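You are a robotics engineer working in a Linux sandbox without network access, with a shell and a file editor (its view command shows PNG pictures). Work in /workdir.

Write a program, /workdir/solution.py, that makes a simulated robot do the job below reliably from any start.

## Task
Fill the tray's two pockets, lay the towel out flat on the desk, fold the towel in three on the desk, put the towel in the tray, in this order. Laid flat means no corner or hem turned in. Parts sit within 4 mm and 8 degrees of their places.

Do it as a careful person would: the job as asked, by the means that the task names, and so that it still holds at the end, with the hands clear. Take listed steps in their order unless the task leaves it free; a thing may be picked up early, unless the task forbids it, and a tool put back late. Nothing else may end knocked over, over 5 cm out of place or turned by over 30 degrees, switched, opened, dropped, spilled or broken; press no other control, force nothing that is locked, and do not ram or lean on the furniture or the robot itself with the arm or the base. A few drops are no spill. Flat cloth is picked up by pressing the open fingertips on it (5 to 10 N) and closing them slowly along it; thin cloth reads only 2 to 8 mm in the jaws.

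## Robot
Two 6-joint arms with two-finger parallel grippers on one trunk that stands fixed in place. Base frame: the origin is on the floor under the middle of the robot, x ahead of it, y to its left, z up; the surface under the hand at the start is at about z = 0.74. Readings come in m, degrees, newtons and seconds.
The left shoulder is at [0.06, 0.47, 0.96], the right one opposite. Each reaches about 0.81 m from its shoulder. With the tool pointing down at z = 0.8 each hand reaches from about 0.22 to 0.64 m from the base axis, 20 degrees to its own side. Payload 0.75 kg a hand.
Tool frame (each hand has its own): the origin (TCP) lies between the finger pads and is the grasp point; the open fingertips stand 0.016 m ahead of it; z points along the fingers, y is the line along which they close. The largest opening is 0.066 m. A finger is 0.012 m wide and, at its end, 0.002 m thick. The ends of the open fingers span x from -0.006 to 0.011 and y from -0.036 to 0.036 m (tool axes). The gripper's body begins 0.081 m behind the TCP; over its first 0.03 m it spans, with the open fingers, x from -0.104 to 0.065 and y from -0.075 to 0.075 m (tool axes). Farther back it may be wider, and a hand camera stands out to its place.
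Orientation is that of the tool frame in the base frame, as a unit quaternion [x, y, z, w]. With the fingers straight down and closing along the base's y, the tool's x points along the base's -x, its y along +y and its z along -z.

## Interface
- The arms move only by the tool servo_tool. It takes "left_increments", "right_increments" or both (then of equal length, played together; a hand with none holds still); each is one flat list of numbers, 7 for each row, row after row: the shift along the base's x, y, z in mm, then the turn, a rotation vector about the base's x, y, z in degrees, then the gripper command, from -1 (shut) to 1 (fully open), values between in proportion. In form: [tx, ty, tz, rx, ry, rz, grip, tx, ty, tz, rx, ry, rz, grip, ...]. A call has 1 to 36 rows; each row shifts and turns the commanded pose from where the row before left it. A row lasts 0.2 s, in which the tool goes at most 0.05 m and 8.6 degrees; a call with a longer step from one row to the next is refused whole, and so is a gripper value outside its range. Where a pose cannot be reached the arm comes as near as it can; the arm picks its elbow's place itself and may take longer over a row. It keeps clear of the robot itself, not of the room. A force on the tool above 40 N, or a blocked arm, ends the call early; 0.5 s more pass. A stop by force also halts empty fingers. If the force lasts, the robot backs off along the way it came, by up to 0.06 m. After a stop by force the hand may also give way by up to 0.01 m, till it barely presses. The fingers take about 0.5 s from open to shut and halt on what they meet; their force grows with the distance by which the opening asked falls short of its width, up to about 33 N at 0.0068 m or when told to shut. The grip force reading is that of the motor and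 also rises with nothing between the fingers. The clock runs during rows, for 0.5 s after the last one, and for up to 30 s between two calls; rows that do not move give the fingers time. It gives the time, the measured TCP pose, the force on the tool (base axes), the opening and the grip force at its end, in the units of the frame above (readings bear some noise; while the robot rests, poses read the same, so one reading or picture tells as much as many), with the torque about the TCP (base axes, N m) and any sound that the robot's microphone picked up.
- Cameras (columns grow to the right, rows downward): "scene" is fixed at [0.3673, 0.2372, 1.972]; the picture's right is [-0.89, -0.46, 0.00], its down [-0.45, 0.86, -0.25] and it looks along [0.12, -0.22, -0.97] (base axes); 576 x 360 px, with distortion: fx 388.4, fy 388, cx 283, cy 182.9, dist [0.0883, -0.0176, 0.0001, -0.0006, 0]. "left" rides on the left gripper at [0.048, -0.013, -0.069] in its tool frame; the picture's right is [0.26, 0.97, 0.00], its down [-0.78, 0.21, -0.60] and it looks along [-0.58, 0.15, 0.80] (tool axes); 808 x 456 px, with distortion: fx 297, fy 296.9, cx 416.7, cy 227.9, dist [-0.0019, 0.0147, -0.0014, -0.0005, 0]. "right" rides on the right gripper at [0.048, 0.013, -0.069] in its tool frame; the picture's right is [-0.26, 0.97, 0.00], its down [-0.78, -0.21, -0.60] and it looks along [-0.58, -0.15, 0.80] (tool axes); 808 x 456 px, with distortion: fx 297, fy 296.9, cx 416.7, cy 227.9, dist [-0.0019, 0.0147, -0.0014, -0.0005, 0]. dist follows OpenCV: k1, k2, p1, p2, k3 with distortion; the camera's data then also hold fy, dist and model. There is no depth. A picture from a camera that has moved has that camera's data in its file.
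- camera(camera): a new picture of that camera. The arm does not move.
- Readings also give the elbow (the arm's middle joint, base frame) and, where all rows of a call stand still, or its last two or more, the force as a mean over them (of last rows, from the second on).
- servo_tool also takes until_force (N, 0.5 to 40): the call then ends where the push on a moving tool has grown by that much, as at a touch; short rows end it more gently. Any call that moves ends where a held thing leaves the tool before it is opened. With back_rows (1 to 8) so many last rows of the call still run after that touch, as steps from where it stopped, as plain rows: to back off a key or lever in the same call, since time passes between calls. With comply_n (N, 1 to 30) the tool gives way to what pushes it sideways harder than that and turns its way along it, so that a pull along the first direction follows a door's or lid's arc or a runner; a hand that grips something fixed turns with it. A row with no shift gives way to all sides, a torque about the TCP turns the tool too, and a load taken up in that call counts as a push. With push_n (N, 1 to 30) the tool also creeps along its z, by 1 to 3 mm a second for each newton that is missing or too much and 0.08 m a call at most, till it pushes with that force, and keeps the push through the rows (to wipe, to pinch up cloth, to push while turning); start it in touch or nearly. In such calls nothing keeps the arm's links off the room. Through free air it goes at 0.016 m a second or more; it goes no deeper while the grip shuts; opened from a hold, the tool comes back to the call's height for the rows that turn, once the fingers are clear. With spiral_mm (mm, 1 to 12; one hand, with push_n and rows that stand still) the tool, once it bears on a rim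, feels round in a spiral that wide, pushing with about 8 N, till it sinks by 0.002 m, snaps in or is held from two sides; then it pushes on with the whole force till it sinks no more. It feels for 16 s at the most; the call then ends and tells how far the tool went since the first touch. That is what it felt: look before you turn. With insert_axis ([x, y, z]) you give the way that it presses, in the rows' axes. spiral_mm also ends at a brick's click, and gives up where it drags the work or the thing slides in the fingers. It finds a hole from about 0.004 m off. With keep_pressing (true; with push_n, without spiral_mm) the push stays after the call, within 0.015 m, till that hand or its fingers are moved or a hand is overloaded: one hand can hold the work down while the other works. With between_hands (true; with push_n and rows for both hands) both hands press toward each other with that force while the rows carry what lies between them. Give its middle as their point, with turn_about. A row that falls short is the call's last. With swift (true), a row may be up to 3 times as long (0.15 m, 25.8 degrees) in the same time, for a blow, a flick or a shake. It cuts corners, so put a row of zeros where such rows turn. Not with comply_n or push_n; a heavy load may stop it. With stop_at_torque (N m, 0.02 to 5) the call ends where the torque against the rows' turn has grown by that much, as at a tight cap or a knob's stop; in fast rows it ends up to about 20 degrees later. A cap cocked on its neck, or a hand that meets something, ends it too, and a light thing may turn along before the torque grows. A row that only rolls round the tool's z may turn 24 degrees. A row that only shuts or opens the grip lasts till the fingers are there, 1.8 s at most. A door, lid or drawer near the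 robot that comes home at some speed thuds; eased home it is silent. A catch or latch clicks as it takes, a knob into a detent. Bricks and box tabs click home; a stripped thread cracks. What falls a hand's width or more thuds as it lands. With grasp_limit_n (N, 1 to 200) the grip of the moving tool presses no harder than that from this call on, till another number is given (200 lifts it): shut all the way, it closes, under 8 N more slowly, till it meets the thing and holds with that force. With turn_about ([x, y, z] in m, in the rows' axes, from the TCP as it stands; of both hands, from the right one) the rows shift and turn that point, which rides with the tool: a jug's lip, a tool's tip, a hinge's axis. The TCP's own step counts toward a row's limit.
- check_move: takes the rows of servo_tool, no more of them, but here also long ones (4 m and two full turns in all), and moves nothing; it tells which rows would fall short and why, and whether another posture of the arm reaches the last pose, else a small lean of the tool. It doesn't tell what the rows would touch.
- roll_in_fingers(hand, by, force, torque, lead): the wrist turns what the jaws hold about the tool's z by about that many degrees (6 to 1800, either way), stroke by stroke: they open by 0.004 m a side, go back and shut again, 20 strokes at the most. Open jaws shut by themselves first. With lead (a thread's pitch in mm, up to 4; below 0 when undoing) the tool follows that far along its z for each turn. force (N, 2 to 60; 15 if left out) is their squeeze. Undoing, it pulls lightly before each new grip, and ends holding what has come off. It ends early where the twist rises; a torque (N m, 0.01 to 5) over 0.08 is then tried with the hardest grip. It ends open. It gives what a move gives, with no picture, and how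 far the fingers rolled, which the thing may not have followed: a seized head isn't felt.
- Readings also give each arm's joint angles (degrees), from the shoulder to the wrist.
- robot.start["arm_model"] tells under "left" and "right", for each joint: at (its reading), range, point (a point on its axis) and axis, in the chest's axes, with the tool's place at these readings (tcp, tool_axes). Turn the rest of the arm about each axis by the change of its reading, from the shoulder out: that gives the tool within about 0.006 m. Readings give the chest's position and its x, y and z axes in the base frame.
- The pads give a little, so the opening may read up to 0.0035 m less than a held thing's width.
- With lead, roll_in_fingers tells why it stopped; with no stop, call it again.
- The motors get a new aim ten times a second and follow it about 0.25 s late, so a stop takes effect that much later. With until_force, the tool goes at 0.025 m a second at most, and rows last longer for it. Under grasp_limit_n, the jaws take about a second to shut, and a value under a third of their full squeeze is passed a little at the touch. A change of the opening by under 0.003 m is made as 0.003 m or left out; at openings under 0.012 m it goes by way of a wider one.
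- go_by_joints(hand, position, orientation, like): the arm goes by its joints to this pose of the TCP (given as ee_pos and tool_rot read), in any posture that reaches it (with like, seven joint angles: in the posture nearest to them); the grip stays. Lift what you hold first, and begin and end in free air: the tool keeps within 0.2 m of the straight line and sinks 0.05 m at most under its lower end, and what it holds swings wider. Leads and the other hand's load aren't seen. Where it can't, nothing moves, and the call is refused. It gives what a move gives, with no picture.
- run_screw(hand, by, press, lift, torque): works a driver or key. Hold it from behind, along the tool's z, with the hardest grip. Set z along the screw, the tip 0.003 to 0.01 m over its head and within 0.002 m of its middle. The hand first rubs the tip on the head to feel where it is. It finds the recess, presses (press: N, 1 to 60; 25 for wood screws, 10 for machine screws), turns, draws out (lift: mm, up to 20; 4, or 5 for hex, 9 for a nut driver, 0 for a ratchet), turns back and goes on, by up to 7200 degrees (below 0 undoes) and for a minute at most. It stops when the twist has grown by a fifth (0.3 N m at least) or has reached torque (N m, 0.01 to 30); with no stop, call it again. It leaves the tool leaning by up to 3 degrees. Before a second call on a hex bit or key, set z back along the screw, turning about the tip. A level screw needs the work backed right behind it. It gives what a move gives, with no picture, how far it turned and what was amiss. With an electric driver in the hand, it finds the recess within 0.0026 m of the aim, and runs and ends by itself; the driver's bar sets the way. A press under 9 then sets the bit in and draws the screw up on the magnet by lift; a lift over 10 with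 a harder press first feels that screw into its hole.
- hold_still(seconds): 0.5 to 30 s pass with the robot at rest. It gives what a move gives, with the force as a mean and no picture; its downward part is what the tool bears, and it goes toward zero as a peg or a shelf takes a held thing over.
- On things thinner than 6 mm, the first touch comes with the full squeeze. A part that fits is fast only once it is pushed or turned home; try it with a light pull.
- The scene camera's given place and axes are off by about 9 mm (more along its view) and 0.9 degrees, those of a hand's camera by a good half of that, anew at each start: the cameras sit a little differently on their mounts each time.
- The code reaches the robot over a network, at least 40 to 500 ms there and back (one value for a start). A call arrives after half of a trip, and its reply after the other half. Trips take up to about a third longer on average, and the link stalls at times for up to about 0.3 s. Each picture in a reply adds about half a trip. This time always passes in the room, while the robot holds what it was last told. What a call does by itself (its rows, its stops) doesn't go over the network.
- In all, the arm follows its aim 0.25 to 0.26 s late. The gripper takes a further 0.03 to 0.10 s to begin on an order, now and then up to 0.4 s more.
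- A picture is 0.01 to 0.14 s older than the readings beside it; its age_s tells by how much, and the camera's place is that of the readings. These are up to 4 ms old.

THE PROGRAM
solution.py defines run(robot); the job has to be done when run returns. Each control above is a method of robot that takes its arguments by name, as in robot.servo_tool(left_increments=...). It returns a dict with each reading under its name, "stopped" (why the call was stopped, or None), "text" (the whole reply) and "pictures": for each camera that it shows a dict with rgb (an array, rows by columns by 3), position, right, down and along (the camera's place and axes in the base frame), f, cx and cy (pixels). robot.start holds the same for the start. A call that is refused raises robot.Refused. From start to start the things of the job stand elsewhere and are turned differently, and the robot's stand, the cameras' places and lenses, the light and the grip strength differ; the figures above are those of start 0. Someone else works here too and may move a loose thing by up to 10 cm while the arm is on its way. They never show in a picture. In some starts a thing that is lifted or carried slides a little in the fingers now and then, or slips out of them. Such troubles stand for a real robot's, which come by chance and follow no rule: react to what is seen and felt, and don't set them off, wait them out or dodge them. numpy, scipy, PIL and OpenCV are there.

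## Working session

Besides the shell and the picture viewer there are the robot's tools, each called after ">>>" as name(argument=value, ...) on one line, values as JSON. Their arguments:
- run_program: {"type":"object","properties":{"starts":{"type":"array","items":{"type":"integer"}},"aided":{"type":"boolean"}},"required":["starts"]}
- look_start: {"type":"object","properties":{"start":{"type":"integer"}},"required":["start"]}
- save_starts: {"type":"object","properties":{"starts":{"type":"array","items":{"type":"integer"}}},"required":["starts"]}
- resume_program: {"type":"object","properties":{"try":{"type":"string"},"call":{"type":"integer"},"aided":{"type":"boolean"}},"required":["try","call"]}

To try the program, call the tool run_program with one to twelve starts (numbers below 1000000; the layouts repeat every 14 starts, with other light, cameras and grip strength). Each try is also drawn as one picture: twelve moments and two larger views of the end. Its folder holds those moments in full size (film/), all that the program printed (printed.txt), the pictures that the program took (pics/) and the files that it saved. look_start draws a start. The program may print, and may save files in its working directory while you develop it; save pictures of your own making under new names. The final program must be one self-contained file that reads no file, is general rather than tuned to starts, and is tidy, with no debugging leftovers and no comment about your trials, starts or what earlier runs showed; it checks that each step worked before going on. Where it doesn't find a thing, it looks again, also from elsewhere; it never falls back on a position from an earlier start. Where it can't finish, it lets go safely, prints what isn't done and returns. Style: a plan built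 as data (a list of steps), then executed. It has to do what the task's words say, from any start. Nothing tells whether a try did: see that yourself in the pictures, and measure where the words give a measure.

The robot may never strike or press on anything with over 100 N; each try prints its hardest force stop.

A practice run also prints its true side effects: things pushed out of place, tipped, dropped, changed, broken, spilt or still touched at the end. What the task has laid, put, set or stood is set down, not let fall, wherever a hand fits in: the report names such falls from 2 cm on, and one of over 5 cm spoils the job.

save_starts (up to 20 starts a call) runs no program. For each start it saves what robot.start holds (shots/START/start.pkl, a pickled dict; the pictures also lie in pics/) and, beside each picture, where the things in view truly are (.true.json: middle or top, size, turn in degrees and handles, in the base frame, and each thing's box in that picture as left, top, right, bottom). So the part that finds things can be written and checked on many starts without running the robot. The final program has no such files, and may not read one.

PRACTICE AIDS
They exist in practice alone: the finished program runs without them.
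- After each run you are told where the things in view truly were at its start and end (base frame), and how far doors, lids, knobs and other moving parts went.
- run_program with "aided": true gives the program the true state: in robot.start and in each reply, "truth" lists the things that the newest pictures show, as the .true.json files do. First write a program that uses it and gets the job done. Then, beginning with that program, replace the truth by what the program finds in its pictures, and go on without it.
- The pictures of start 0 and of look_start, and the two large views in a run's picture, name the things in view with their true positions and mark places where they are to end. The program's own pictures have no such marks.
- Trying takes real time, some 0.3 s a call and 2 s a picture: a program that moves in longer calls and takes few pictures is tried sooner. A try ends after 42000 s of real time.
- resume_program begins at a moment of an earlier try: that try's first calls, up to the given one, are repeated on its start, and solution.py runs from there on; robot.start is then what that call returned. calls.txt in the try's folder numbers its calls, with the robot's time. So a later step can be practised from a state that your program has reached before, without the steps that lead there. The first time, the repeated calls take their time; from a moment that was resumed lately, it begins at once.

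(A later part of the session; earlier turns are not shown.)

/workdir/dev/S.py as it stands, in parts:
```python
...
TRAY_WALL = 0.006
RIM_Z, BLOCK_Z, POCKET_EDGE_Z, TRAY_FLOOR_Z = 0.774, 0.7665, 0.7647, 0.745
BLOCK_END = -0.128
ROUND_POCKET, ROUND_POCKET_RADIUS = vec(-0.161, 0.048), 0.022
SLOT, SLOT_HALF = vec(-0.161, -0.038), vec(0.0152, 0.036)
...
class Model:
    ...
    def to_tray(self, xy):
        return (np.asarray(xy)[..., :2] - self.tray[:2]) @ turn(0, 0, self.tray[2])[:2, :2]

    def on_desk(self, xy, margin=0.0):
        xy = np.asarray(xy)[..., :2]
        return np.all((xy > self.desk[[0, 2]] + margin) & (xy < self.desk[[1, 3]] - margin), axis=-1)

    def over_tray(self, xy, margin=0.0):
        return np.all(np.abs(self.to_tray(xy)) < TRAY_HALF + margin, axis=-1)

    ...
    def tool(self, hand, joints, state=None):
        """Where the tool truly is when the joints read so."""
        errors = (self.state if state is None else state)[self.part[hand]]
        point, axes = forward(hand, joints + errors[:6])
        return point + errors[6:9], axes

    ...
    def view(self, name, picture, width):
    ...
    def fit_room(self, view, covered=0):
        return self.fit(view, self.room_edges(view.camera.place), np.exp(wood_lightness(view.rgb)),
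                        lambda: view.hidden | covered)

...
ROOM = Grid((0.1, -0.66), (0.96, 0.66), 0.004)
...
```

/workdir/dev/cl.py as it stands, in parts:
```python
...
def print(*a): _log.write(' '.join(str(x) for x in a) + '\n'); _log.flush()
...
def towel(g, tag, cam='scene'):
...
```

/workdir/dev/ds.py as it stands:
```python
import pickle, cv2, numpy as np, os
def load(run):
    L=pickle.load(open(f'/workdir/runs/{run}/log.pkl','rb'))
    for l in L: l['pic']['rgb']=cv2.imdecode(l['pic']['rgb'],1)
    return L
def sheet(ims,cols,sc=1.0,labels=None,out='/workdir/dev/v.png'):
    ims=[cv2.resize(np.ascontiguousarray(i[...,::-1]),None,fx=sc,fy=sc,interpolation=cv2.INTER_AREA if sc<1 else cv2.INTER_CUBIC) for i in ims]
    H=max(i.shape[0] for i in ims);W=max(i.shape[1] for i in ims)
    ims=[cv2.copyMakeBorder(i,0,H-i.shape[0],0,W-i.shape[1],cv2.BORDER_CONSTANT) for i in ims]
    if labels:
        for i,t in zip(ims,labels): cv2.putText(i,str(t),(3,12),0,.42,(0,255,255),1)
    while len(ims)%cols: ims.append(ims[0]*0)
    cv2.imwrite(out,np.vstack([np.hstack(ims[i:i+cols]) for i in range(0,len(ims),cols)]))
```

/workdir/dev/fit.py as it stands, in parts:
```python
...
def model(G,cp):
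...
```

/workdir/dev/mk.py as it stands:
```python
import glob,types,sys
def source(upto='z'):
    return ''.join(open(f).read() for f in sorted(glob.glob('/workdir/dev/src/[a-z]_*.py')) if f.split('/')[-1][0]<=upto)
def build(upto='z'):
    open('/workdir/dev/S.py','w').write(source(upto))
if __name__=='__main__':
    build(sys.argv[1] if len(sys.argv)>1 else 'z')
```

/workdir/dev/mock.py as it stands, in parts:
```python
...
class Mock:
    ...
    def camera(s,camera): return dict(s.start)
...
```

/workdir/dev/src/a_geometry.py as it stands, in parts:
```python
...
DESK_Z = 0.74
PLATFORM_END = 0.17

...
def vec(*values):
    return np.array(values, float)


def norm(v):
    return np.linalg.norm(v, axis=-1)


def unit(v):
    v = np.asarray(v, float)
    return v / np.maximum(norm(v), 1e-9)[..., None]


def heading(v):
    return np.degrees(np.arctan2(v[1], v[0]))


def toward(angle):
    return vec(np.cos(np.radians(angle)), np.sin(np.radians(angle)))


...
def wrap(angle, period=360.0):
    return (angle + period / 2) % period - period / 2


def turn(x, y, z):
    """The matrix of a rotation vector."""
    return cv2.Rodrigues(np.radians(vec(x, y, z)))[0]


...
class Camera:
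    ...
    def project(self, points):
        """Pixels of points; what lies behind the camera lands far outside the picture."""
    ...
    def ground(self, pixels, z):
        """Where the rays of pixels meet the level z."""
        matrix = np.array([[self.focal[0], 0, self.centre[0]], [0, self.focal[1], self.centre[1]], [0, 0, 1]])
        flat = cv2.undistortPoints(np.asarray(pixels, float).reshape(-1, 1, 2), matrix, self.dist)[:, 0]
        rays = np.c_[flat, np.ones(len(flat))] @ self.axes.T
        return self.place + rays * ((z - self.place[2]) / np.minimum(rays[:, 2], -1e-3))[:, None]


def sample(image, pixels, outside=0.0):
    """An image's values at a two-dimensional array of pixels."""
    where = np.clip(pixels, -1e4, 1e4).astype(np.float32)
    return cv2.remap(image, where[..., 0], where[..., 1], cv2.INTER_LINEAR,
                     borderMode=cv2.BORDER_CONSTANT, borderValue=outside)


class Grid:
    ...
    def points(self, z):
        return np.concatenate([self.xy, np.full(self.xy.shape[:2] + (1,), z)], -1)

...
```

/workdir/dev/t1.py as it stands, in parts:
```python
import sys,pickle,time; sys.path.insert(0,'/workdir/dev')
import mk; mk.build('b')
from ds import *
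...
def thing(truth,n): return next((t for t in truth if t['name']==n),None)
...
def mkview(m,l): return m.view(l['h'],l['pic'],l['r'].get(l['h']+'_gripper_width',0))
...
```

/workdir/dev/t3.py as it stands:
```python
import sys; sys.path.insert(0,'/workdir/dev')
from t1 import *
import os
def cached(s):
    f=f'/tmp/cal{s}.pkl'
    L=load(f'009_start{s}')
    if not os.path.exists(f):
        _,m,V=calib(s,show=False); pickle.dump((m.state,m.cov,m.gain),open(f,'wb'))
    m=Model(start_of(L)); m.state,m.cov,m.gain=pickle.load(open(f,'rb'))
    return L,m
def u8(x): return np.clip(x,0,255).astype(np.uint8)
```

View /workdir/dev/v.png

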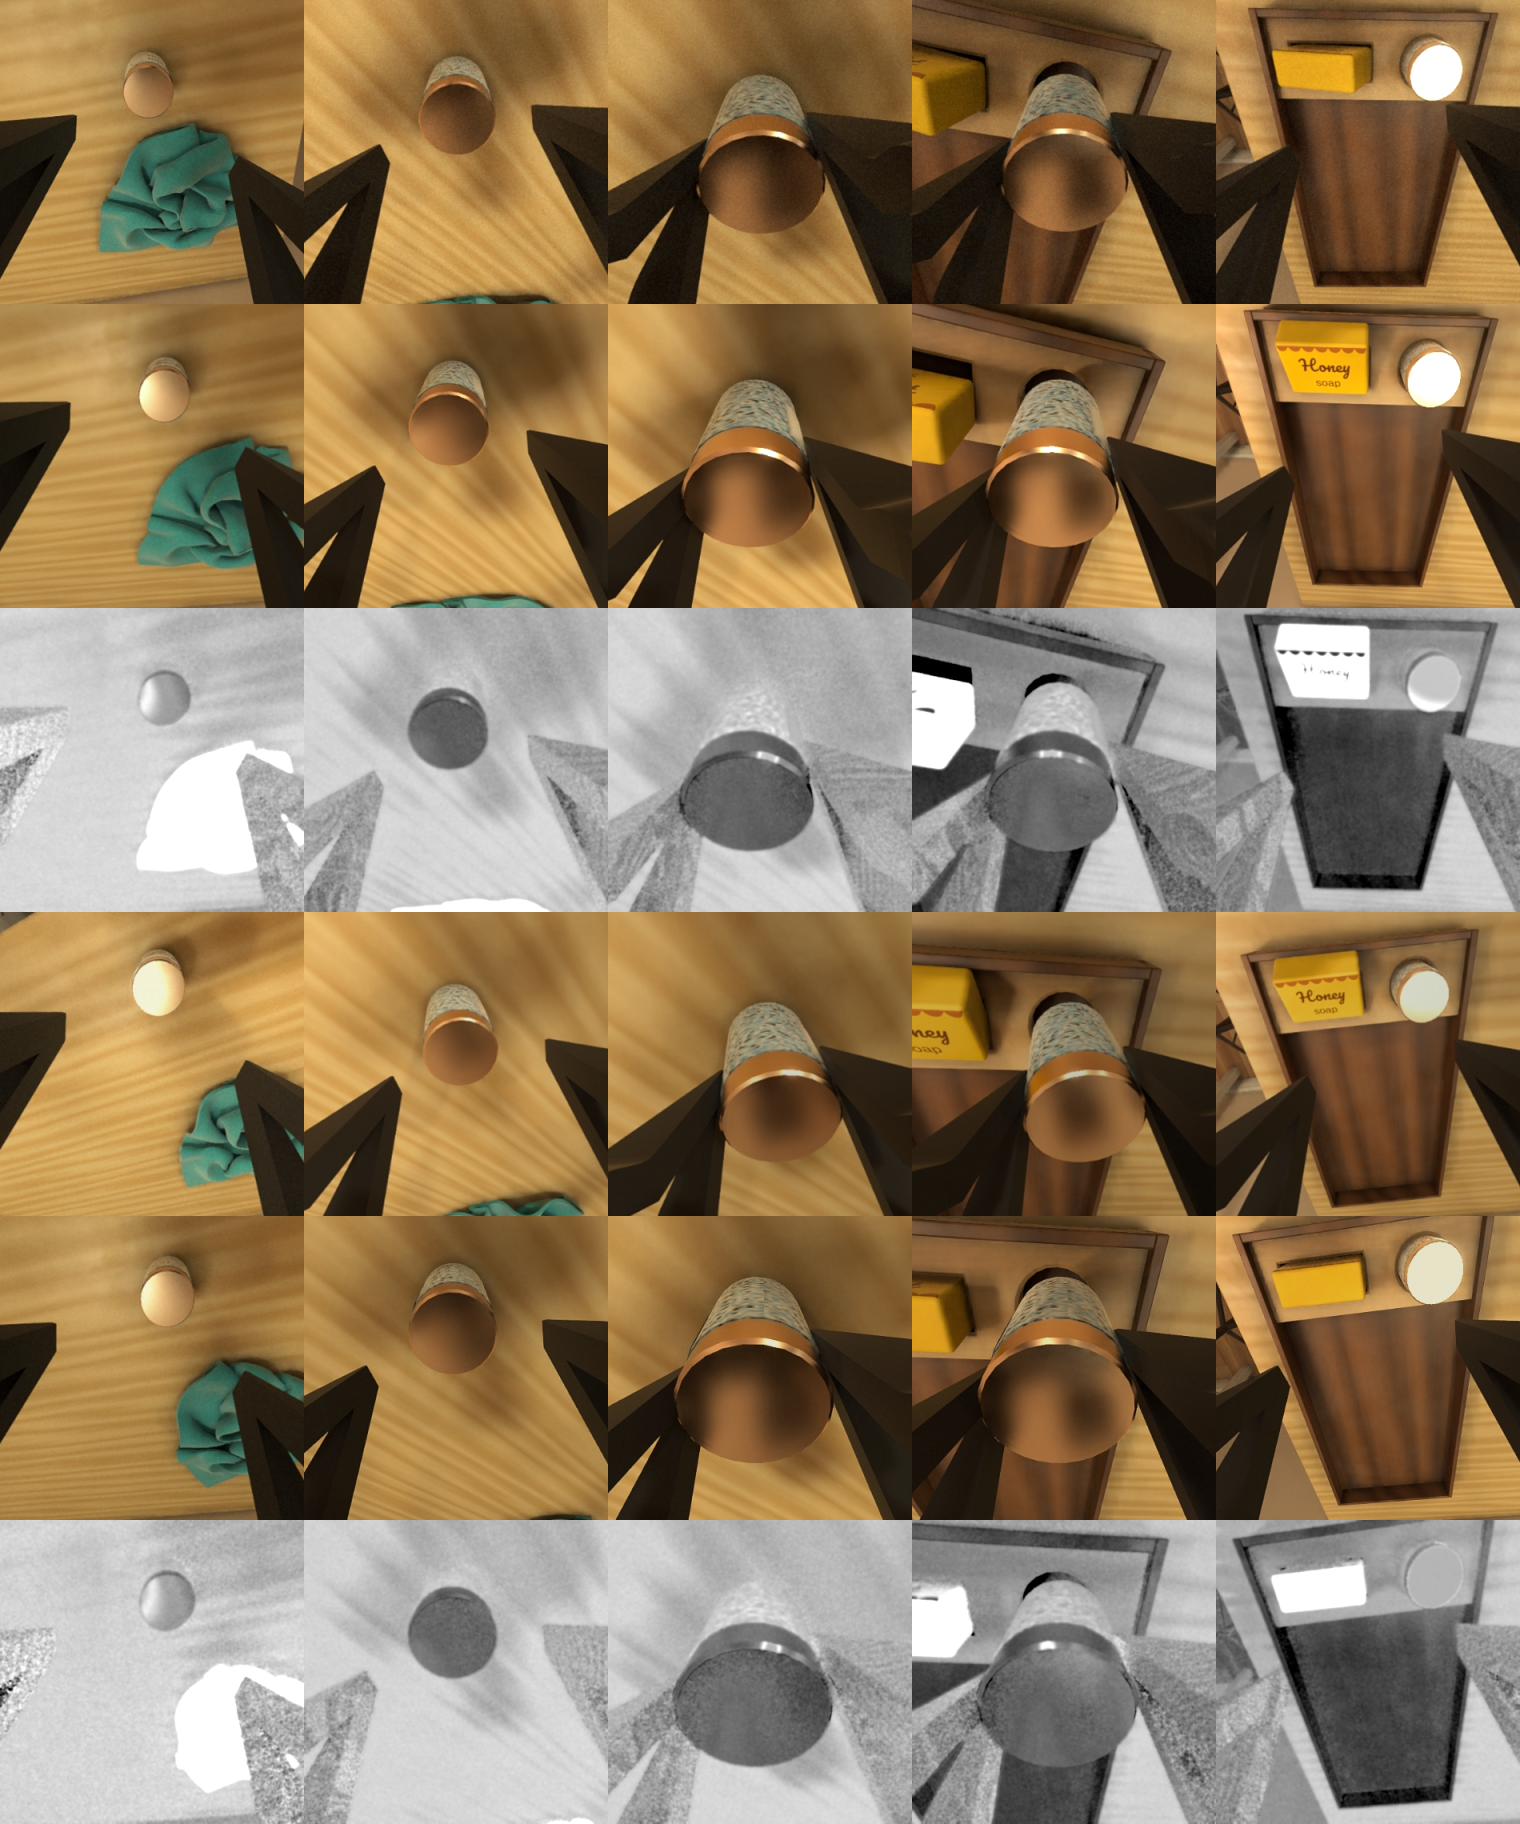

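```bash
cd /workdir; cat > dev/src/c_parts_sight.py <<'E'


# ---------------------------------------------------------------- seeing the parts

def ramp(values, zero, one):
    return np.clip((values - zero) / (one - zero), -1, 1)


def channels(view, blur=0.8):
    return np.moveaxis(cv2.GaussianBlur(view.rgb, (0, 0), blur), -1, 0)


def towel_evidence(view):
    """From -1 to 1 for each pixel: how surely it shows the teal towel."""
    red, green, blue = channels(view, 0.6)
    return ramp((green + blue - 1.75 * red) / (red + green + blue + 40), 0.04, 0.12)


def soap_evidence(view, model):
    red, green, blue = channels(view)
    return ramp((green - blue) / (red + green + blue + 30), 0.235, 0.285)


def jar_evidence(view, model):
    """Grey salts and copper lid count for the jar, the lid only where light wood lies behind it."""
    red, green, blue = channels(view, 1.0)
    total = red + green + blue + 20
    grey, copper = ramp(blue / total, 0.218, 0.238), ramp((2 * green - red - blue) / total, 0.012, -0.012)
    rows, columns = np.mgrid[:red.shape[0]:4, :red.shape[1]:4]
    pixels = np.c_[columns.ravel(), rows.ravel()] + 1.5
    floor, top = (view.camera.ground(pixels, z) for z in (DESK_Z, BLOCK_Z))
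    block = model.over_tray(top, -TRAY_WALL) & (model.to_tray(top)[:, 0] < BLOCK_END)
    for centre, half in ((ROUND_POCKET, ROUND_POCKET_RADIUS), (SLOT, SLOT_HALF)):
        block &= np.any(np.abs(model.to_tray(top) - centre) > half, -1)
    tray = model.over_tray(floor, 0.004) | model.over_tray(top, 0.006)
    desk = model.on_desk(floor) & (view.camera.ground(pixels, PLATFORM_Z)[:, 0] > PLATFORM_END + 0.005)
    light, known = (cv2.resize(mask.reshape(rows.shape).astype(np.float32), red.shape[::-1])
                    for mask in (block | desk & ~tray, desk | tray))
    evidence = np.maximum(grey, np.minimum(copper, light))
    evidence = np.minimum(evidence, ramp(red, 45, 60))
    evidence[cv2.dilate(towel_evidence(view), np.ones((5, 5))) > 0.5] = -1
    evidence[soap_evidence(view, model) > 0] = -0.2
    return np.minimum(evidence, known)


def rings(*profile):
    return np.array([(*(radius * toward(angle)), z) for radius, z in profile for angle in range(0, 360, 12)])


def rounded_box(half, radius):
    ball = unit(np.mgrid[:3, :3, :3].reshape(3, -1).T[1:])
    signs = 2 * np.mgrid[:2, :2, :2].reshape(3, -1).T - 1
    return (signs[:, None] * (half - radius + radius * ball)).reshape(-1, 3)


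@dataclass(eq=False)
class Part:
    """A convex part; its own z is up when it stands as it should, and the jaws take it along its y."""
    name: str
    half: np.ndarray
    points: np.ndarray
    is_round: bool
    pocket: np.ndarray
    evidence: callable

    def stances(self):
        """The ways in which it can rest on a level."""
        return [np.eye(3), turn(0, 90, 0)] + ([] if self.is_round else [turn(90, 0, 0)])


JAR = Part('jar', vec(0.021, 0.021, 0.0335),
           rings((0.018, -0.0335), (0.0205, -0.031), (0.021, 0.0215), (0.021, 0.0325), (0.02, 0.0335)),
           True, ROUND_POCKET, jar_evidence)
SOAP = Part('soap', vec(0.035, 0.014, 0.025), rounded_box(vec(0.035, 0.014, 0.025), 0.003),
            False, SLOT, soap_evidence)


@dataclass
class Placing:
    """Where a part is, and what share of its outline's area the picture bears out."""
    point: np.ndarray
    axes: np.ndarray
    support: float = 0.0

    @property
    def tilt(self):
        return np.degrees(np.arccos(min(abs(self.axes[2, 2]), 1)))

    def corners(self, part):
        return self.point + part.points @ self.axes.T


class Sighting:
    """Fits a part's outline to what one picture shows of it."""

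    def __init__(self, part, view, model):
        self.part, self.view = part, view
        self.evidence = part.evidence(view, model).astype(np.float32) * (1 - view.hidden)
        self.row_sums = np.cumsum(self.evidence, 1, dtype=float) - self.evidence / 2

    def outline(self, placing):
        pixels = self.view.camera.project(placing.corners(self.part)).clip(-2000, 3000)
        return cv2.convexHull(pixels.astype(np.float32))[:, 0]

    def mask(self, placing, margin=0):
        mask = cv2.fillConvexPoly(np.zeros_like(self.view.hidden), np.round(self.outline(placing)).astype(np.int32), 1)
        return cv2.dilate(mask, cv2.getStructuringElement(cv2.MORPH_ELLIPSE, (2 * margin + 1,) * 2))

    def score(self, placing):
        """The sum of the evidence inside the outline, taken along its border."""
        loop = self.outline(placing)
        loop = np.r_[loop, loop[:1]]
        length = np.r_[0, np.cumsum(norm(np.diff(loop, axis=0)))]
        x, y = (np.interp(np.linspace(0, length[-1], 241), length, values) for values in loop.T)
        x = np.clip(x, 0, self.evidence.shape[1] - 1)
        return ndimage.map_coordinates(self.row_sums, [(y[1:] + y[:-1]) / 2, (x[1:] + x[:-1]) / 2], order=1) @ np.diff(y)

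    def refine(self, placing, shifts, turns):
        """The best placing near a given one; shifts and turns are the freedoms, each as long as it is unsure."""
        freedoms = np.array([(*s, 0, 0, 0) for s in shifts] + [(0, 0, 0, *t) for t in turns])
        area = max(cv2.contourArea(self.outline(placing)), 1.0)

        def moved(amounts):
            change = amounts @ freedoms
            return Placing(placing.point + change[:3], turn(*change[3:]) @ placing.axes)

        amounts = np.zeros(len(freedoms))
        for size in (0.7, 0.15):
            simplex = amounts + size * np.r_[np.zeros((1, len(amounts))), np.eye(len(amounts))]
            amounts = optimize.minimize(lambda a: 0.002 * a @ a - self.score(moved(a)) / area, amounts, method='Nelder-Mead',
                                        options=dict(initial_simplex=simplex, xatol=0.01, fatol=1e-4, maxfev=300)).x
        best = moved(amounts)
        inside, near = self.mask(best) > 0, self.mask(best, int(0.2 * area ** 0.5) + 1) > 0
        borne = np.sum(self.evidence[inside] > 0.2)
        against = np.sum(self.evidence[inside] < -0.2) + np.sum(self.evidence[near & ~inside] > 0.2)
        best.support = borne / max(borne + against, 0.55 * area)
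        return best

    def resting(self, level=DESK_Z):
        """The part as it rests on a level anywhere in view, or None."""
        share = np.mean([sample(self.evidence, self.view.camera.project(ROOM.points(level + z)))
                         for z in (0.012, 0.03)], 0)
        share = ndimage.gaussian_filter(share, 0.009 / ROOM.cell)
        found = []
        for _ in range(2):
            xy = ROOM.xy.reshape(-1, 2)[share.argmax()]
            if share.max() < 0:
                break
            share[norm(ROOM.xy - xy) < 0.05] = -1
            for number, stance in enumerate(self.part.stances()):
                height = np.abs(stance[2]) @ self.part.half
                turns = [] if self.part.is_round and not number else [(0, 0, 30)]
                for yaw in (0, 60, 120) if turns else (0,):
                    start = Placing(vec(*xy, level + height), turn(0, 0, yaw) @ stance)
                    placing = self.refine(start, 0.015 * np.eye(3)[:2], turns)
                    found.append((placing.support - 0.06 * bool(number), len(found), placing))
            if max(found)[0] > 0.8:
                break
        return max(found)[2] if found and max(found)[0] > 0.55 else None

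    def held(self, expected):
        """The part between the jaws, where it can only have slid along them or pivoted about them."""
        x, y, z = self.view.tool[1].T
        return self.refine(expected, (0.005 * x, 0.0006 * y, 0.005 * z), (0.6 * x, 5 * y) + ((0.6 * z,) * (not self.part.is_round)))
E
sed -i 's/^PLATFORM_END = 0.17/PLATFORM_END, PLATFORM_Z = 0.17, 0.83/' dev/src/a_geometry.py
sed -i "s/mk.build('b')/mk.build()/" dev/t1.py
cat > dev/t4.py <<'E'
import sys; sys.path.insert(0,'/workdir/dev')
from t3 import *
def ev(sg,pl,box=(0,380,220,600)):
    e=sg.evidence; im=u8(sg.view.rgb*0.7+np.dstack([np.maximum(-e,0)*0,np.maximum(e,0)*0,np.maximum(e,0)*150])); im[np.abs(e)<.25]//=2
    if pl is not None: cv2.polylines(im,[np.round(sg.outline(pl)*16).astype(np.int32)],True,(0,255,0),1,cv2.LINE_AA,4)
    return im[box[0]:box[1],box[2]:box[3]]
NM={'jar':'bath salts jar','soap':'wrapped soap'}
def err(m,part,pl,l):
    t=thing(l['truth'],NM[part.name])
    if pl is None: return 'NONE'
    if t is None: return 'no truth'
    e=1000*(pl.point-t['centre']-m.off)
    return '%5.1f %5.1f %5.1f y%5.1f t%3.0f/%2.0f s%.2f'%(*e,0 if part.is_round else wrap(heading(pl.axes[:,0])-t['yaw'],180),pl.tilt,t['tilt'],pl.support)
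def offs(L,m): m.off=vec(*(m.tray[:2]-thing(L[0]['truth'],'gift tray')['centre'][:2]),0)
if __name__=='__main__':
  ims=[];lab=[]
  for s in map(int,sys.argv[1:]):
    L,m=cached(s); offs(L,m)
    for part in (JAR,SOAP):
        out=[]
        for l in [L[3]]+[l for l in L if l['tag'] in [part.name+k for k in ('Lhigh','Lhover','Rhover')]]:
            t=time.time(); sg=Sighting(part,mkview(m,l),m); pl=sg.resting(); out.append(err(m,part,pl,l)); 
            if pl is None or pl.support<0.8 or pl.tilt>5: ims.append(ev(sg,pl,(0,380,200,640))); lab.append(f"{s} {l['tag']} {part.name}")
        print(s,part.name.ljust(4),' | '.join(out[:4]),'%.1fs'%(time.time()-t))
  if ims: sheet(ims[:20],5,0.7,lab)
E
python3 dev/t4.py 20 21 22 23 24 25 26 27 28 29 30 31
```

```text
20 jar    0.4   1.8   0.5 y  0.0 t  0/ 0 s0.88 |  -0.4   2.1  -0.5 y  0.0 t  0/ 0 s0.70 |  -1.3   2.2  -0.5 y  0.0 t  0/ 0 s0.93 |  -0.7   0.2  -0.5 y  0.0 t  0/ 0 s0.97 0.3s
20 soap   0.7   2.5   0.0 y  1.0 t  0/ 0 s0.87 |  -0.3   2.3   0.0 y -0.2 t  0/ 0 s0.98 |  -0.7   1.6   0.0 y -0.2 t  0/ 0 s0.97 |  -0.4   0.4   0.0 y  0.2 t  0/ 0 s0.99 0.5s
21 jar    2.7   2.4   0.5 y  0.0 t  0/ 0 s0.83 | NONE |   1.0   1.4   0.5 y  0.0 t  0/ 0 s0.72 |  -0.2   0.2  -0.5 y  0.0 t  0/ 0 s0.98 0.2s
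21 soap   2.2   3.5   0.0 y -0.2 t  0/ 0 s0.92 |   1.8   2.6   0.0 y  0.3 t  0/ 0 s0.98 |   1.9   2.0   0.0 y  0.3 t  0/ 0 s0.96 |  20.3  -8.5   0.0 y -2.6 t  0/ 0 s0.99 0.5s
22 jar  NONE |  -0.1   2.5   0.5 y  0.0 t  0/ 0 s0.72 |   1.7   2.4   0.5 y  0.0 t  0/ 0 s0.67 |   1.3  -1.3  -0.5 y  0.0 t  0/ 0 s0.96 0.3s
22 soap   0.5   2.6   0.0 y -0.4 t  0/ 0 s0.98 |   0.6   2.6   0.0 y -0.1 t  0/ 0 s0.98 |   1.5   2.3   0.0 y -0.3 t  0/ 0 s0.99 |   1.5  -1.2   0.0 y  0.2 t  0/ 0 s0.97 0.6s
23 jar   -1.4   1.3   0.5 y  0.0 t  0/ 0 s0.58 |  -1.6   1.8   0.5 y  0.0 t  0/ 0 s0.78 |  -1.0   1.9   0.5 y  0.0 t  0/ 0 s0.80 |  -0.4   0.5  -0.5 y  0.0 t  0/ 0 s0.97 0.2s
23 soap   0.1   3.6   0.0 y  0.3 t  0/ 0 s0.93 |  -0.2   2.1   0.0 y -0.2 t  0/ 0 s0.99 |  -0.7   1.9   0.0 y -0.3 t  0/ 0 s0.99 |  -2.1  -1.0   0.0 y -1.6 t  0/ 0 s0.80 0.5s
24 jar   -0.8   2.0   0.5 y  0.0 t  0/ 0 s0.66 |  -1.3   1.9   0.5 y  0.0 t  0/ 0 s0.88 | -15.2  27.7  -0.5 y  0.0 t  0/ 0 s0.88 |  -1.4   1.6  -0.5 y  0.0 t  0/ 0 s0.87 0.2s
24 soap  -0.6   2.1   0.0 y -0.4 t  0/ 0 s0.98 |  -0.7   1.2   0.0 y -0.2 t  0/ 0 s0.98 |  -0.8   0.5   0.0 y -0.4 t  0/ 0 s0.98 |   0.3  -0.2   0.0 y  0.3 t  0/ 0 s0.99 0.5s
25 jar  NONE |  -1.0   2.0   0.5 y  0.0 t  0/ 0 s0.64 |  -0.9   2.4   0.5 y  0.0 t  0/ 0 s0.91 |  -0.6  -0.1  -0.5 y  0.0 t  0/ 0 s0.96 0.3s
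25 soap  -0.2   3.1   0.0 y  0.3 t  0/ 0 s0.92 |  -0.0   2.5   0.0 y -0.3 t  0/ 0 s0.97 |   0.6   2.6   0.0 y -0.1 t  0/ 0 s0.98 |  -0.1  -0.6   0.0 y -0.3 t  0/ 0 s0.97 0.5s
26 jar    2.2   3.6   0.5 y  0.0 t  0/ 0 s0.94 0.2s
26 soap   0.8   4.8   0.0 y  0.5 t  0/ 0 s0.95 |   1.8   4.2   0.0 y -0.3 t  0/ 0 s0.98 |   3.0   3.4   0.0 y -0.0 t  0/ 0 s0.99 |   0.1  -1.3   0.0 y  0.7 t  0/ 0 s0.97 0.5s
27 jar   -1.2   2.4   0.5 y  0.0 t  0/ 0 s0.67 | NONE |  -0.8   3.8   0.5 y  0.0 t  0/ 0 s0.91 |  -1.4   0.1  -0.5 y  0.0 t  0/ 0 s0.98 0.3s
27 soap  -0.1   3.6   0.0 y -0.9 t  0/ 0 s0.93 |   0.2   2.8   0.0 y -0.6 t  0/ 0 s0.97 |   0.2   3.4   0.0 y  0.1 t  0/ 0 s0.95 |  -0.4   0.8   0.0 y -0.0 t  0/ 0 s0.98 0.5s
28 jar    0.5   3.6   0.5 y  0.0 t  0/ 0 s0.80 |  -0.9   2.9   0.5 y  0.0 t  0/ 0 s0.92 |  -0.9   2.8   0.5 y  0.0 t  0/ 0 s0.93 |  -0.8  -0.1  -0.5 y  0.0 t  0/ 0 s0.99 0.3s
28 soap   0.5   4.1   0.0 y  1.5 t  0/ 0 s0.90 |  -1.6   4.4   0.0 y  0.2 t  0/ 0 s0.96 |  -1.6   4.1   0.0 y -0.0 t  0/ 0 s0.98 |  -5.5   8.4   0.0 y  0.3 t  0/ 0 s0.96 0.7s
29 jar    0.2   1.9   0.5 y  0.0 t  0/ 0 s0.96 |  -0.5   2.2   0.5 y  0.0 t  0/ 0 s0.89 |  -0.9   2.8   0.5 y  0.0 t  0/ 0 s0.85 |   0.5  -0.4  -0.5 y  0.0 t  0/ 0 s0.96 0.3s
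29 soap  -0.2   2.8   0.0 y -0.4 t  0/ 0 s0.98 |  -0.5   3.0   0.0 y  0.3 t  0/ 0 s0.97 |  -0.6   2.7   0.0 y -0.2 t  0/ 0 s0.98 |   1.1   0.6   0.0 y  0.3 t  0/ 0 s1.00 0.7s
30 jar  NONE | NONE |  -0.6   3.3   0.5 y  0.0 t  0/ 0 s0.90 |  -0.1   1.7  -0.5 y  0.0 t  0/ 0 s0.98 0.3s
30 soap   0.0   2.5   0.0 y  0.3 t  0/ 0 s0.96 |  -0.1   2.5   0.0 y  0.9 t  0/ 0 s0.97 |   0.1   2.7   0.0 y -0.4 t  0/ 0 s0.99 |  -0.5   1.4   0.0 y  0.3 t  0/ 0 s0.99 0.4s
31 jar   -0.2   2.3   0.5 y  0.0 t  0/ 0 s0.92 0.2s
31 soap  -0.0   3.2   0.0 y -0.1 t  0/ 0 s0.97 |   0.2   2.8   0.0 y -0.5 t  0/ 0 s0.96 |   0.0   2.6   0.0 y  0.2 t  0/ 0 s0.95 |   0.6   0.7   0.0 y  0.3 t  0/ 0 s1.00 0.6s
```

View /workdir/dev/v.png

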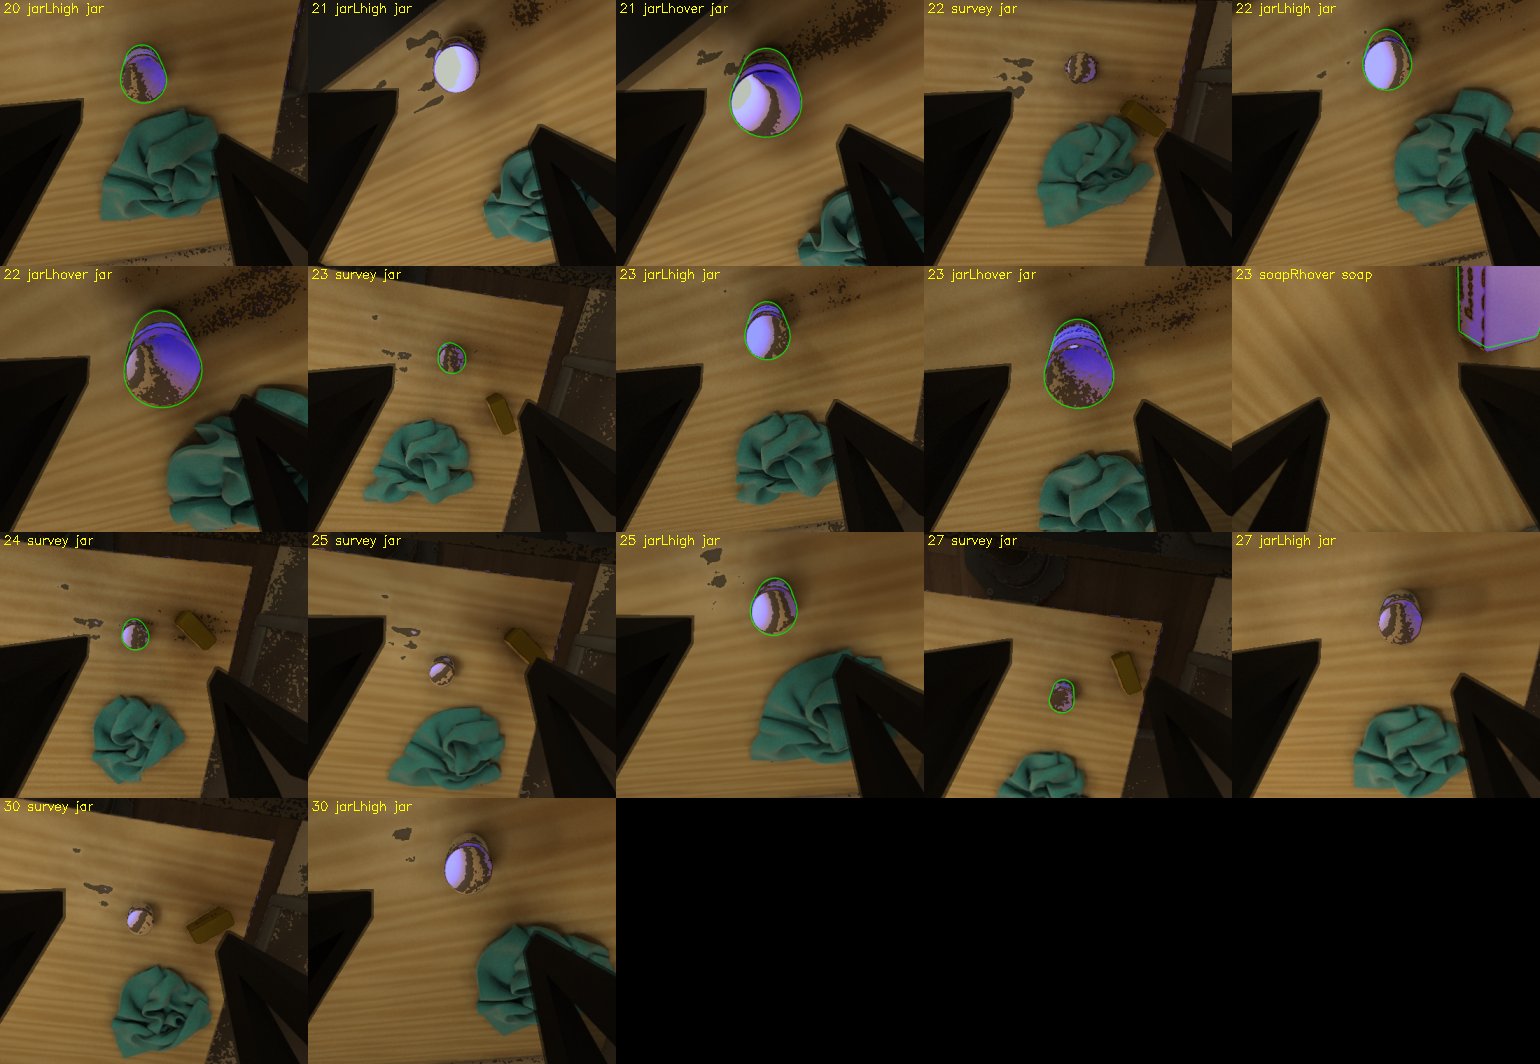

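```bash
cd /workdir; cat > /tmp/a.py <<'E'
import sys; sys.path.insert(0,'/workdir/dev')
from t4 import *
H=np.zeros((2,200,200))
for s in range(20,32):
    L,m=cached(s); offs(L,m)
    for l in [L[3],L[5],L[9],L[17]]+[l for l in L if l['tag'] in ('jarLhigh','jarLhover','jarRhigh','jarRhover','jarLlift','jarRlift')]:
        t=thing(l['truth'],NM['jar'])
        if t is None or t['tilt']>3: continue
        v=mkview(m,l); sg=Sighting(JAR,v,m); pl=Placing(vec(*t['centre'])+m.off+[0,.002*(l['h']=='left'),0],np.eye(3))
        R,G,B=channels(v,1.0); T=R+G+B+20; b=B/T; e=(2*G-R-B)/T
        ins=cv2.erode(sg.mask(pl),np.ones((7,7)))>0
        rr,cc=np.mgrid[:456,:808]; g=v.camera.ground(np.c_[cc.ravel(),rr.ravel()],DESK_Z).reshape(456,808,3)
        out=(sg.mask(pl,6)==0)&m.on_desk(g,.02)&(g[...,0]>.21)&~m.over_tray(g,.06)&(cv2.dilate(np.maximum(towel_evidence(v),soap_evidence(v,m)),np.ones((9,9)))<0)
        for k,mk_ in enumerate((ins,out)):
            mk_=mk_&(v.hidden==0)&(R>50); H[k]+=np.histogram2d(e[mk_],b[mk_],200,[[-.1,.1],[.1,.3]])[0]/max(mk_.sum(),1)
im=u8(np.dstack([np.log1p(H[0]*3000)*45,np.log1p(H[1]*3000)*45,0*H[0]])); im=cv2.resize(im,None,fx=4,fy=4,interpolation=0)
for k in range(0,200,20):
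    im[4*k,:,2]=255; im[:,4*k,2]=255; cv2.putText(im,'e%.2f'%(k/1000-.1),(2,4*k+12),0,.4,(255,255,255)); cv2.putText(im,'b%.2f'%(k/1000+.1),(4*k+2,795),0,.4,(255,255,255))
sheet([im],1)
E
python3 /tmp/a.py
```

```text
(no output)
```

View /workdir/dev/v.png

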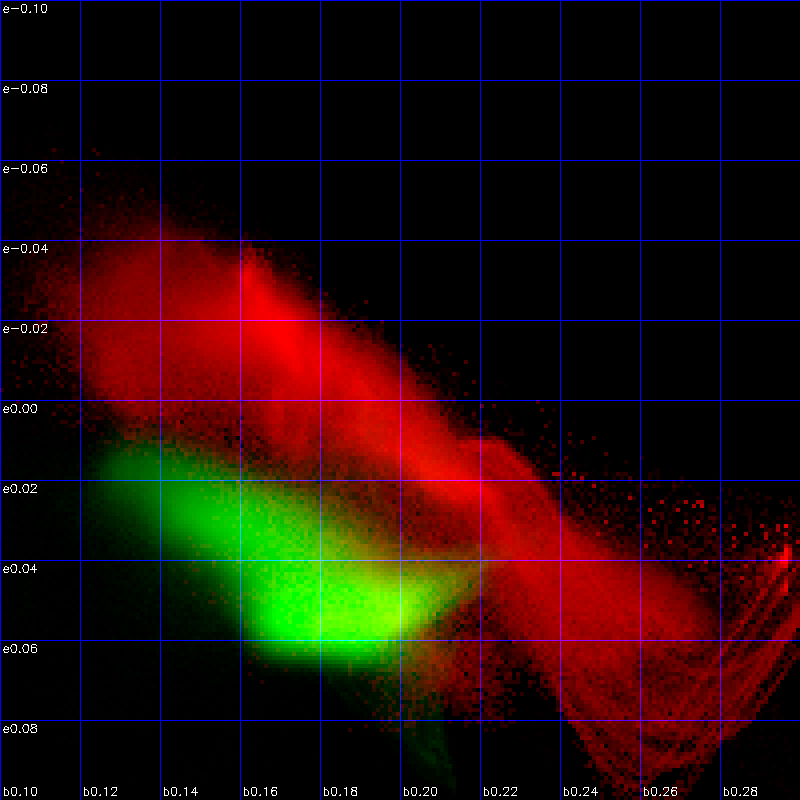

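```bash
cd /workdir; python3 - <<'E'
s=open('dev/src/c_parts_sight.py').read()
s=s.replace("grey, copper = ramp(blue / total, 0.218, 0.238), ramp((2 * green - red - blue) / total, 0.012, -0.012)","grey = ramp(blue / total, 0.218, 0.235)\n    copper = ramp((2 * green - red - 1.36 * blue) / total, -0.047, -0.059)")
open('dev/src/c_parts_sight.py','w').write(s)
E
python3 dev/t4.py 20 21 22 23 24 25 26 27 28 29 30 31 | grep jar
cat > dev/t5.py <<'E'
import sys; sys.path.insert(0,'/workdir/dev')
from t4 import *
ims=[];lab=[]
for s in map(int,sys.argv[1:]):
    L,m=cached(s); offs(L,m)
    for part in (JAR,SOAP):
        out=[]; G=None
        for l in [l for l in L if l['tag'] in [part.name+k for k in ('Raround','Rlift','over','middown','indown')]]:
            v=mkview(m,l); t=thing(l['truth'],NM[part.name])
            if t is None: continue
            P,R=v.tool
            if 'around' in l['tag']:
                ax=turn(0,0,t['yaw']); p=R.T@(vec(*t['centre'])+m.off-P); p[1]=0; a=R.T@ax
                if not part.is_round: a=turn(0,0,-wrap(heading(a[:,0]),180))@a
                G=(p,a); continue
            if G is None: continue
            sg=Sighting(part,v,m); ex=Placing(P+R@G[0],R@G[1]); ok=''
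            if 'lift' not in l['tag']:
                st=m.state.copy(),m.cov.copy(); m.cov[np.ix_(m.part['tray'],m.part['tray'])]+=np.diag([.003,.003,1])**2
                k=m.fit_room(v,sg.mask(ex,8)); ok=' %d/%d'%(v.debug[4],v.debug[3].sum()); P,R=v.tool; ex=Placing(P+R@G[0],R@G[1])
                T=thing(l['truth'],'gift tray'); off=m.off
                if T: m.off=vec(*(m.tray[:2]-T['centre'][:2]),0)
            pl=sg.held(ex); out.append(l['tag'][len(part.name):][:4]+err(m,part,pl,l)+ok); G=(R.T@(pl.point-P),R.T@pl.axes)
            if ok: m.state,m.cov=st; m.off=off
            if l['tag'].endswith('over') and (s,part.name) not in lab: ims.append(ev(sg,pl)); lab.append((s,part.name))
        print(s,part.name.ljust(4),' | '.join(out[:2]+out[-2:]))
sheet(ims[:20],5,0.8,lab)
E
python3 dev/t5.py 20 21 22 23 24 25 26 27 28 29 30 31 | sed 's/  */ /g'
```

```text
20 jar    0.5   1.7   0.5 y  0.0 t  0/ 0 s0.92 |  -0.4   2.1  -0.5 y  0.0 t  0/ 0 s0.93 |  -1.2   2.1  -0.5 y  0.0 t  0/ 0 s0.94 |  -0.7   0.2  -0.5 y  0.0 t  0/ 0 s0.98 0.2s
21 jar    1.9   2.0   0.5 y  0.0 t  0/ 0 s0.91 | NONE |   0.9   1.2   0.5 y  0.0 t  0/ 0 s0.79 |  -0.3   0.2  -0.5 y  0.0 t  0/ 0 s0.97 0.3s
22 jar    0.7   2.6   0.5 y  0.0 t  0/ 0 s0.94 |  -0.2   2.5   0.5 y  0.0 t  0/ 0 s0.87 |   0.9   2.5   0.5 y  0.0 t  0/ 0 s0.85 |   1.1  -1.3  -0.5 y  0.0 t  0/ 0 s0.95 0.3s
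23 jar   -1.2   1.0   0.5 y  0.0 t  0/ 0 s0.92 |  -1.6   1.7   0.5 y  0.0 t  0/ 0 s0.93 |  -1.3   1.9   0.5 y  0.0 t  0/ 0 s0.94 |  -0.4   0.5  -0.5 y  0.0 t  0/ 0 s0.97 0.3s
24 jar   -0.4   2.0   0.5 y  0.0 t  0/ 0 s0.93 |  -1.2   2.0   0.5 y  0.0 t  0/ 0 s0.94 | -15.0  27.6  -0.5 y  0.0 t  0/ 0 s0.96 |  -1.4   1.8  -0.5 y  0.0 t  0/ 0 s0.94 0.3s
25 jar   -1.3   1.7   0.5 y  0.0 t  0/ 0 s0.84 |  -1.0   2.0   0.5 y  0.0 t  0/ 0 s0.91 |  -0.4   2.3   0.5 y  0.0 t  0/ 0 s0.94 |  -0.8  -0.2  -0.5 y  0.0 t  0/ 0 s0.96 0.3s
26 jar    2.2   3.4   0.5 y  0.0 t  0/ 0 s0.94 0.2s
27 jar   -1.4   2.4   0.5 y  0.0 t  0/ 0 s0.85 |  -1.8   3.5   0.5 y  0.0 t  0/ 0 s0.85 |  -1.3   3.6   0.5 y  0.0 t  0/ 0 s0.94 |  -1.4   0.1  -0.5 y  0.0 t  0/ 0 s0.98 0.2s
28 jar    0.5   3.6   0.5 y  0.0 t  0/ 0 s0.84 |  -0.8   3.0   0.5 y  0.0 t  0/ 0 s0.96 |  -1.1   3.1   0.5 y  0.0 t  0/ 0 s0.97 |  -0.7  -0.0  -0.5 y  0.0 t  0/ 0 s0.99 0.2s
29 jar    0.2   2.2   0.5 y  0.0 t  0/ 0 s0.97 |  -0.7   2.7   0.5 y  0.0 t  0/ 0 s0.95 |  -0.9   2.8   0.5 y  0.0 t  0/ 0 s0.94 |   0.5  -0.3  -0.5 y  0.0 t  0/ 0 s0.97 0.3s
30 jar   -1.4   1.6   0.5 y  0.0 t  0/ 0 s0.79 |  -1.1   2.8   0.5 y  0.0 t  0/ 0 s0.82 |  -0.6   3.3   0.5 y  0.0 t  0/ 0 s0.92 |  -0.1   1.7  -0.5 y  0.0 t  0/ 0 s0.99 0.2s
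31 jar   -0.4   2.5   0.5 y  0.0 t  0/ 0 s0.93 0.2s
20 jar Rlif -0.9 -0.1 1.2 y 0.0 t 2/ 2 s0.96 | over -1.3 0.6 1.3 y 0.0 t 1/ 1 s0.62 119/162 | midd -1.0 0.0 0.8 y 0.0 t 1/ 1 s0.65 89/134 | indo -0.5 -0.5 1.1 y 0.0 t 6/ 1 s0.58 63/99
20 soap Rlif -1.0 0.2 0.7 y 2.4 t 1/ 2 s0.96 | over -0.1 0.3 0.8 y 0.9 t 2/ 1 s0.97 46/51 | midd -0.1 0.6 0.4 y 0.1 t 3/ 3 s0.99 47/48 | indo 0.1 -0.7 0.4 y -0.6 t 15/16 s0.99 51/56
21 jar Rlif -0.4 0.1 0.6 y 0.0 t 3/ 2 s0.99 | over -0.6 0.0 0.3 y 0.0 t 0/ 1 s0.55 133/176 | midd -1.7 -0.8 2.2 y 0.0 t 3/ 1 s0.47 76/114 | indo 4.9 1.3 -1.6 y 0.0 t 7/ 7 s0.29 49/88
21 soap Rlif 0.0 -0.1 0.9 y 0.6 t 1/ 2 s0.99 | over 0.3 0.1 0.8 y -0.6 t 1/ 2 s0.98 38/43 | midd 0.4 0.5 -0.1 y 0.1 t 1/ 2 s0.99 48/52 | indo -0.0 0.5 0.5 y -0.2 t 6/ 6 s0.99 55/56
22 jar Rlif 0.9 -0.5 -1.4 y 0.0 t 2/ 1 s0.99 | over 39.6 -116.0 73.7 y 0.0 t 20/90 s0.00 60/86 | over 58.2 -554.8 165.2 y 0.0 t 23/90 s0.00 82/101 | over 66.1 -773.4 211.9 y 0.0 t 24/90 s0.00 31/32
22 soap Rlif 1.9 -1.0 -1.4 y 0.1 t 1/ 2 s0.99 | over 0.1 0.9 0.7 y -0.3 t 3/ 3 s0.99 33/44 | midd 0.2 2.4 -0.2 y -0.8 t 2/ 1 s0.98 46/50 | indo 1.7 0.3 0.4 y -0.1 t 2/ 0 s0.98 29/57
23 jar Rlif -0.1 0.3 0.9 y 0.0 t 3/ 2 s0.98 | over 0.1 0.4 -0.5 y 0.0 t 1/ 2 s0.56 97/148 | midd 1.0 2.7 0.4 y 0.0 t 0/ 1 s0.64 62/114 | indo 0.5 3.9 0.1 y 0.0 t 2/ 1 s0.61 40/96
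23 soap Rlif -0.1 1.1 1.7 y -0.3 t 2/ 2 s0.99 | over 1.4 -5.2 1.4 y -0.3 t 3/ 4 s0.98 33/52 | midd 0.4 0.4 0.5 y -0.2 t 4/ 4 s0.99 48/54 | indo -0.0 0.5 0.7 y -0.2 t 16/16 s0.99 48/62
24 jar Rlif -0.1 -0.3 0.1 y 0.0 t 3/ 2 s0.98 | over -0.9 0.1 -0.2 y 0.0 t 1/ 1 s0.62 127/176 | midd -0.1 0.8 -0.9 y 0.0 t 1/ 1 s0.63 91/140 | indo 8.4 3.5 -17.3 y 0.0 t 5/18 s0.49 58/110
24 soap Rlif 1.0 -0.5 -0.1 y -0.8 t 2/ 2 s0.98 | over 0.5 -5.6 1.7 y -0.3 t 2/ 3 s0.99 46/59 | midd 0.8 -4.8 0.5 y 0.3 t 3/ 3 s0.99 43/65 | indo 0.8 -4.7 1.0 y 0.5 t 2/ 1 s0.99 37/66
25 jar Rlif 0.2 0.5 -1.1 y 0.0 t 4/ 2 s0.97 | over -0.8 -0.0 0.6 y 0.0 t 1/ 1 s0.64 113/161 | midd 0.2 0.0 -1.1 y 0.0 t 2/ 1 s0.62 60/118 | indo-15.4 -8.7 8.3 y 0.0 t 9/ 0 s0.81 47/92
25 soap Rlif 0.0 0.3 -1.5 y 0.6 t 2/ 2 s0.98 | over 0.4 0.7 -0.0 y 0.1 t 0/ 0 s0.97 41/52 | midd 0.5 0.3 0.3 y -0.6 t 1/ 0 s0.98 52/55 | indo 0.7 0.2 0.1 y -0.5 t 1/ 1 s0.97 46/56
26 jar 
26 soap Rlif 0.4 -0.4 -1.7 y 0.3 t 2/ 3 s0.99 | over -0.2 2.8 -0.2 y -0.0 t 2/ 2 s0.99 35/37 | midd 0.3 0.8 1.0 y -0.3 t 1/ 1 s0.99 38/38 | indo 0.5 0.9 0.3 y -0.3 t 1/ 0 s0.99 36/48
27 jar Rlif -0.8 0.8 1.2 y 0.0 t 3/ 2 s0.97 | over -1.8 -0.4 -0.8 y 0.0 t 1/ 1 s0.57 148/184 | midd-19.2 -6.1 -3.3 y 0.0 t 1/ 1 s0.70 82/125 | indo-21.8 -5.2 0.8 y 0.0 t 2/ 0 s0.66 54/108
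27 soap Rlif -0.1 0.5 1.3 y -1.7 t 1/ 1 s0.97 | over 0.3 -5.2 0.6 y -0.8 t 2/ 2 s0.99 60/71 | midd -0.5 -5.6 0.3 y 0.1 t 2/ 2 s0.99 36/59 | indo -0.3 -4.0 0.1 y 1.2 t 4/ 2 s0.98 40/69
28 jar Rlif -0.3 1.3 0.8 y 0.0 t 3/ 2 s0.93 | over -1.3 -0.4 0.1 y 0.0 t 1/ 1 s0.56 124/163 | midd -3.2 -0.4 -1.0 y 0.0 t 6/ 1 s0.64 51/101 | indo -3.0 0.2 2.9 y 0.0 t 8/ 0 s0.61 44/88
28 soap Rlif -0.5 0.1 1.4 y 1.6 t 1/ 1 s0.98 | over 0.4 0.1 0.1 y 0.4 t 2/ 2 s0.98 41/44 | midd 0.6 1.4 -1.0 y 0.3 t 2/ 2 s0.99 38/42 | indo 0.2 2.1 -0.0 y 0.4 t 2/ 2 s0.99 56/59
29 jar Rlif 0.1 -0.3 0.8 y 0.0 t 2/ 2 s0.98 | over -1.4 -0.3 0.3 y 0.0 t 1/ 1 s0.71 132/182 | midd -0.4 0.2 0.5 y 0.0 t 1/ 1 s0.62 68/123 | indo -1.8 -0.5 -1.7 y 0.0 t 1/ 0 s0.63 43/111
29 soap Rlif 1.0 -0.3 0.5 y 0.4 t 1/ 2 s0.99 | over 0.2 -5.2 0.6 y 0.1 t 3/ 3 s0.99 48/55 | midd 0.4 0.4 0.3 y -0.3 t 2/ 1 s0.99 52/58 | indo 0.9 1.6 -0.0 y -0.4 t 2/ 1 s0.99 46/65
30 jar Rlif -0.7 0.5 1.6 y 0.0 t 2/ 2 s0.99 | over -0.6 0.5 0.5 y 0.0 t 0/ 1 s0.50 123/165 | midd -1.1 0.9 -0.3 y 0.0 t 2/ 1 s0.47 50/96 | indo -0.7 -0.2 0.0 y 0.0 t 8/ 0 s0.48 47/80
30 soap Rlif -0.5 0.9 2.2 y -0.5 t 1/ 2 s0.99 | over -0.2 0.1 0.6 y -0.2 t 1/ 1 s0.99 26/28 | midd 0.1 1.2 -0.2 y 0.0 t 1/ 1 s1.00 35/41 | indo -0.2 1.2 -0.4 y 0.2 t 2/ 1 s0.99 43/46
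31 jar 
31 soap Rlif 1.1 0.0 1.8 y -0.4 t 2/ 2 s0.98 | over 0.4 -5.3 0.6 y -0.6 t 2/ 3 s0.98 29/40 | midd 1.0 -0.1 0.2 y -0.6 t 2/ 4 s0.99 44/50 | indo 0.6 -6.1 1.7 y 0.6 t 11/10 s0.99 28/48
```

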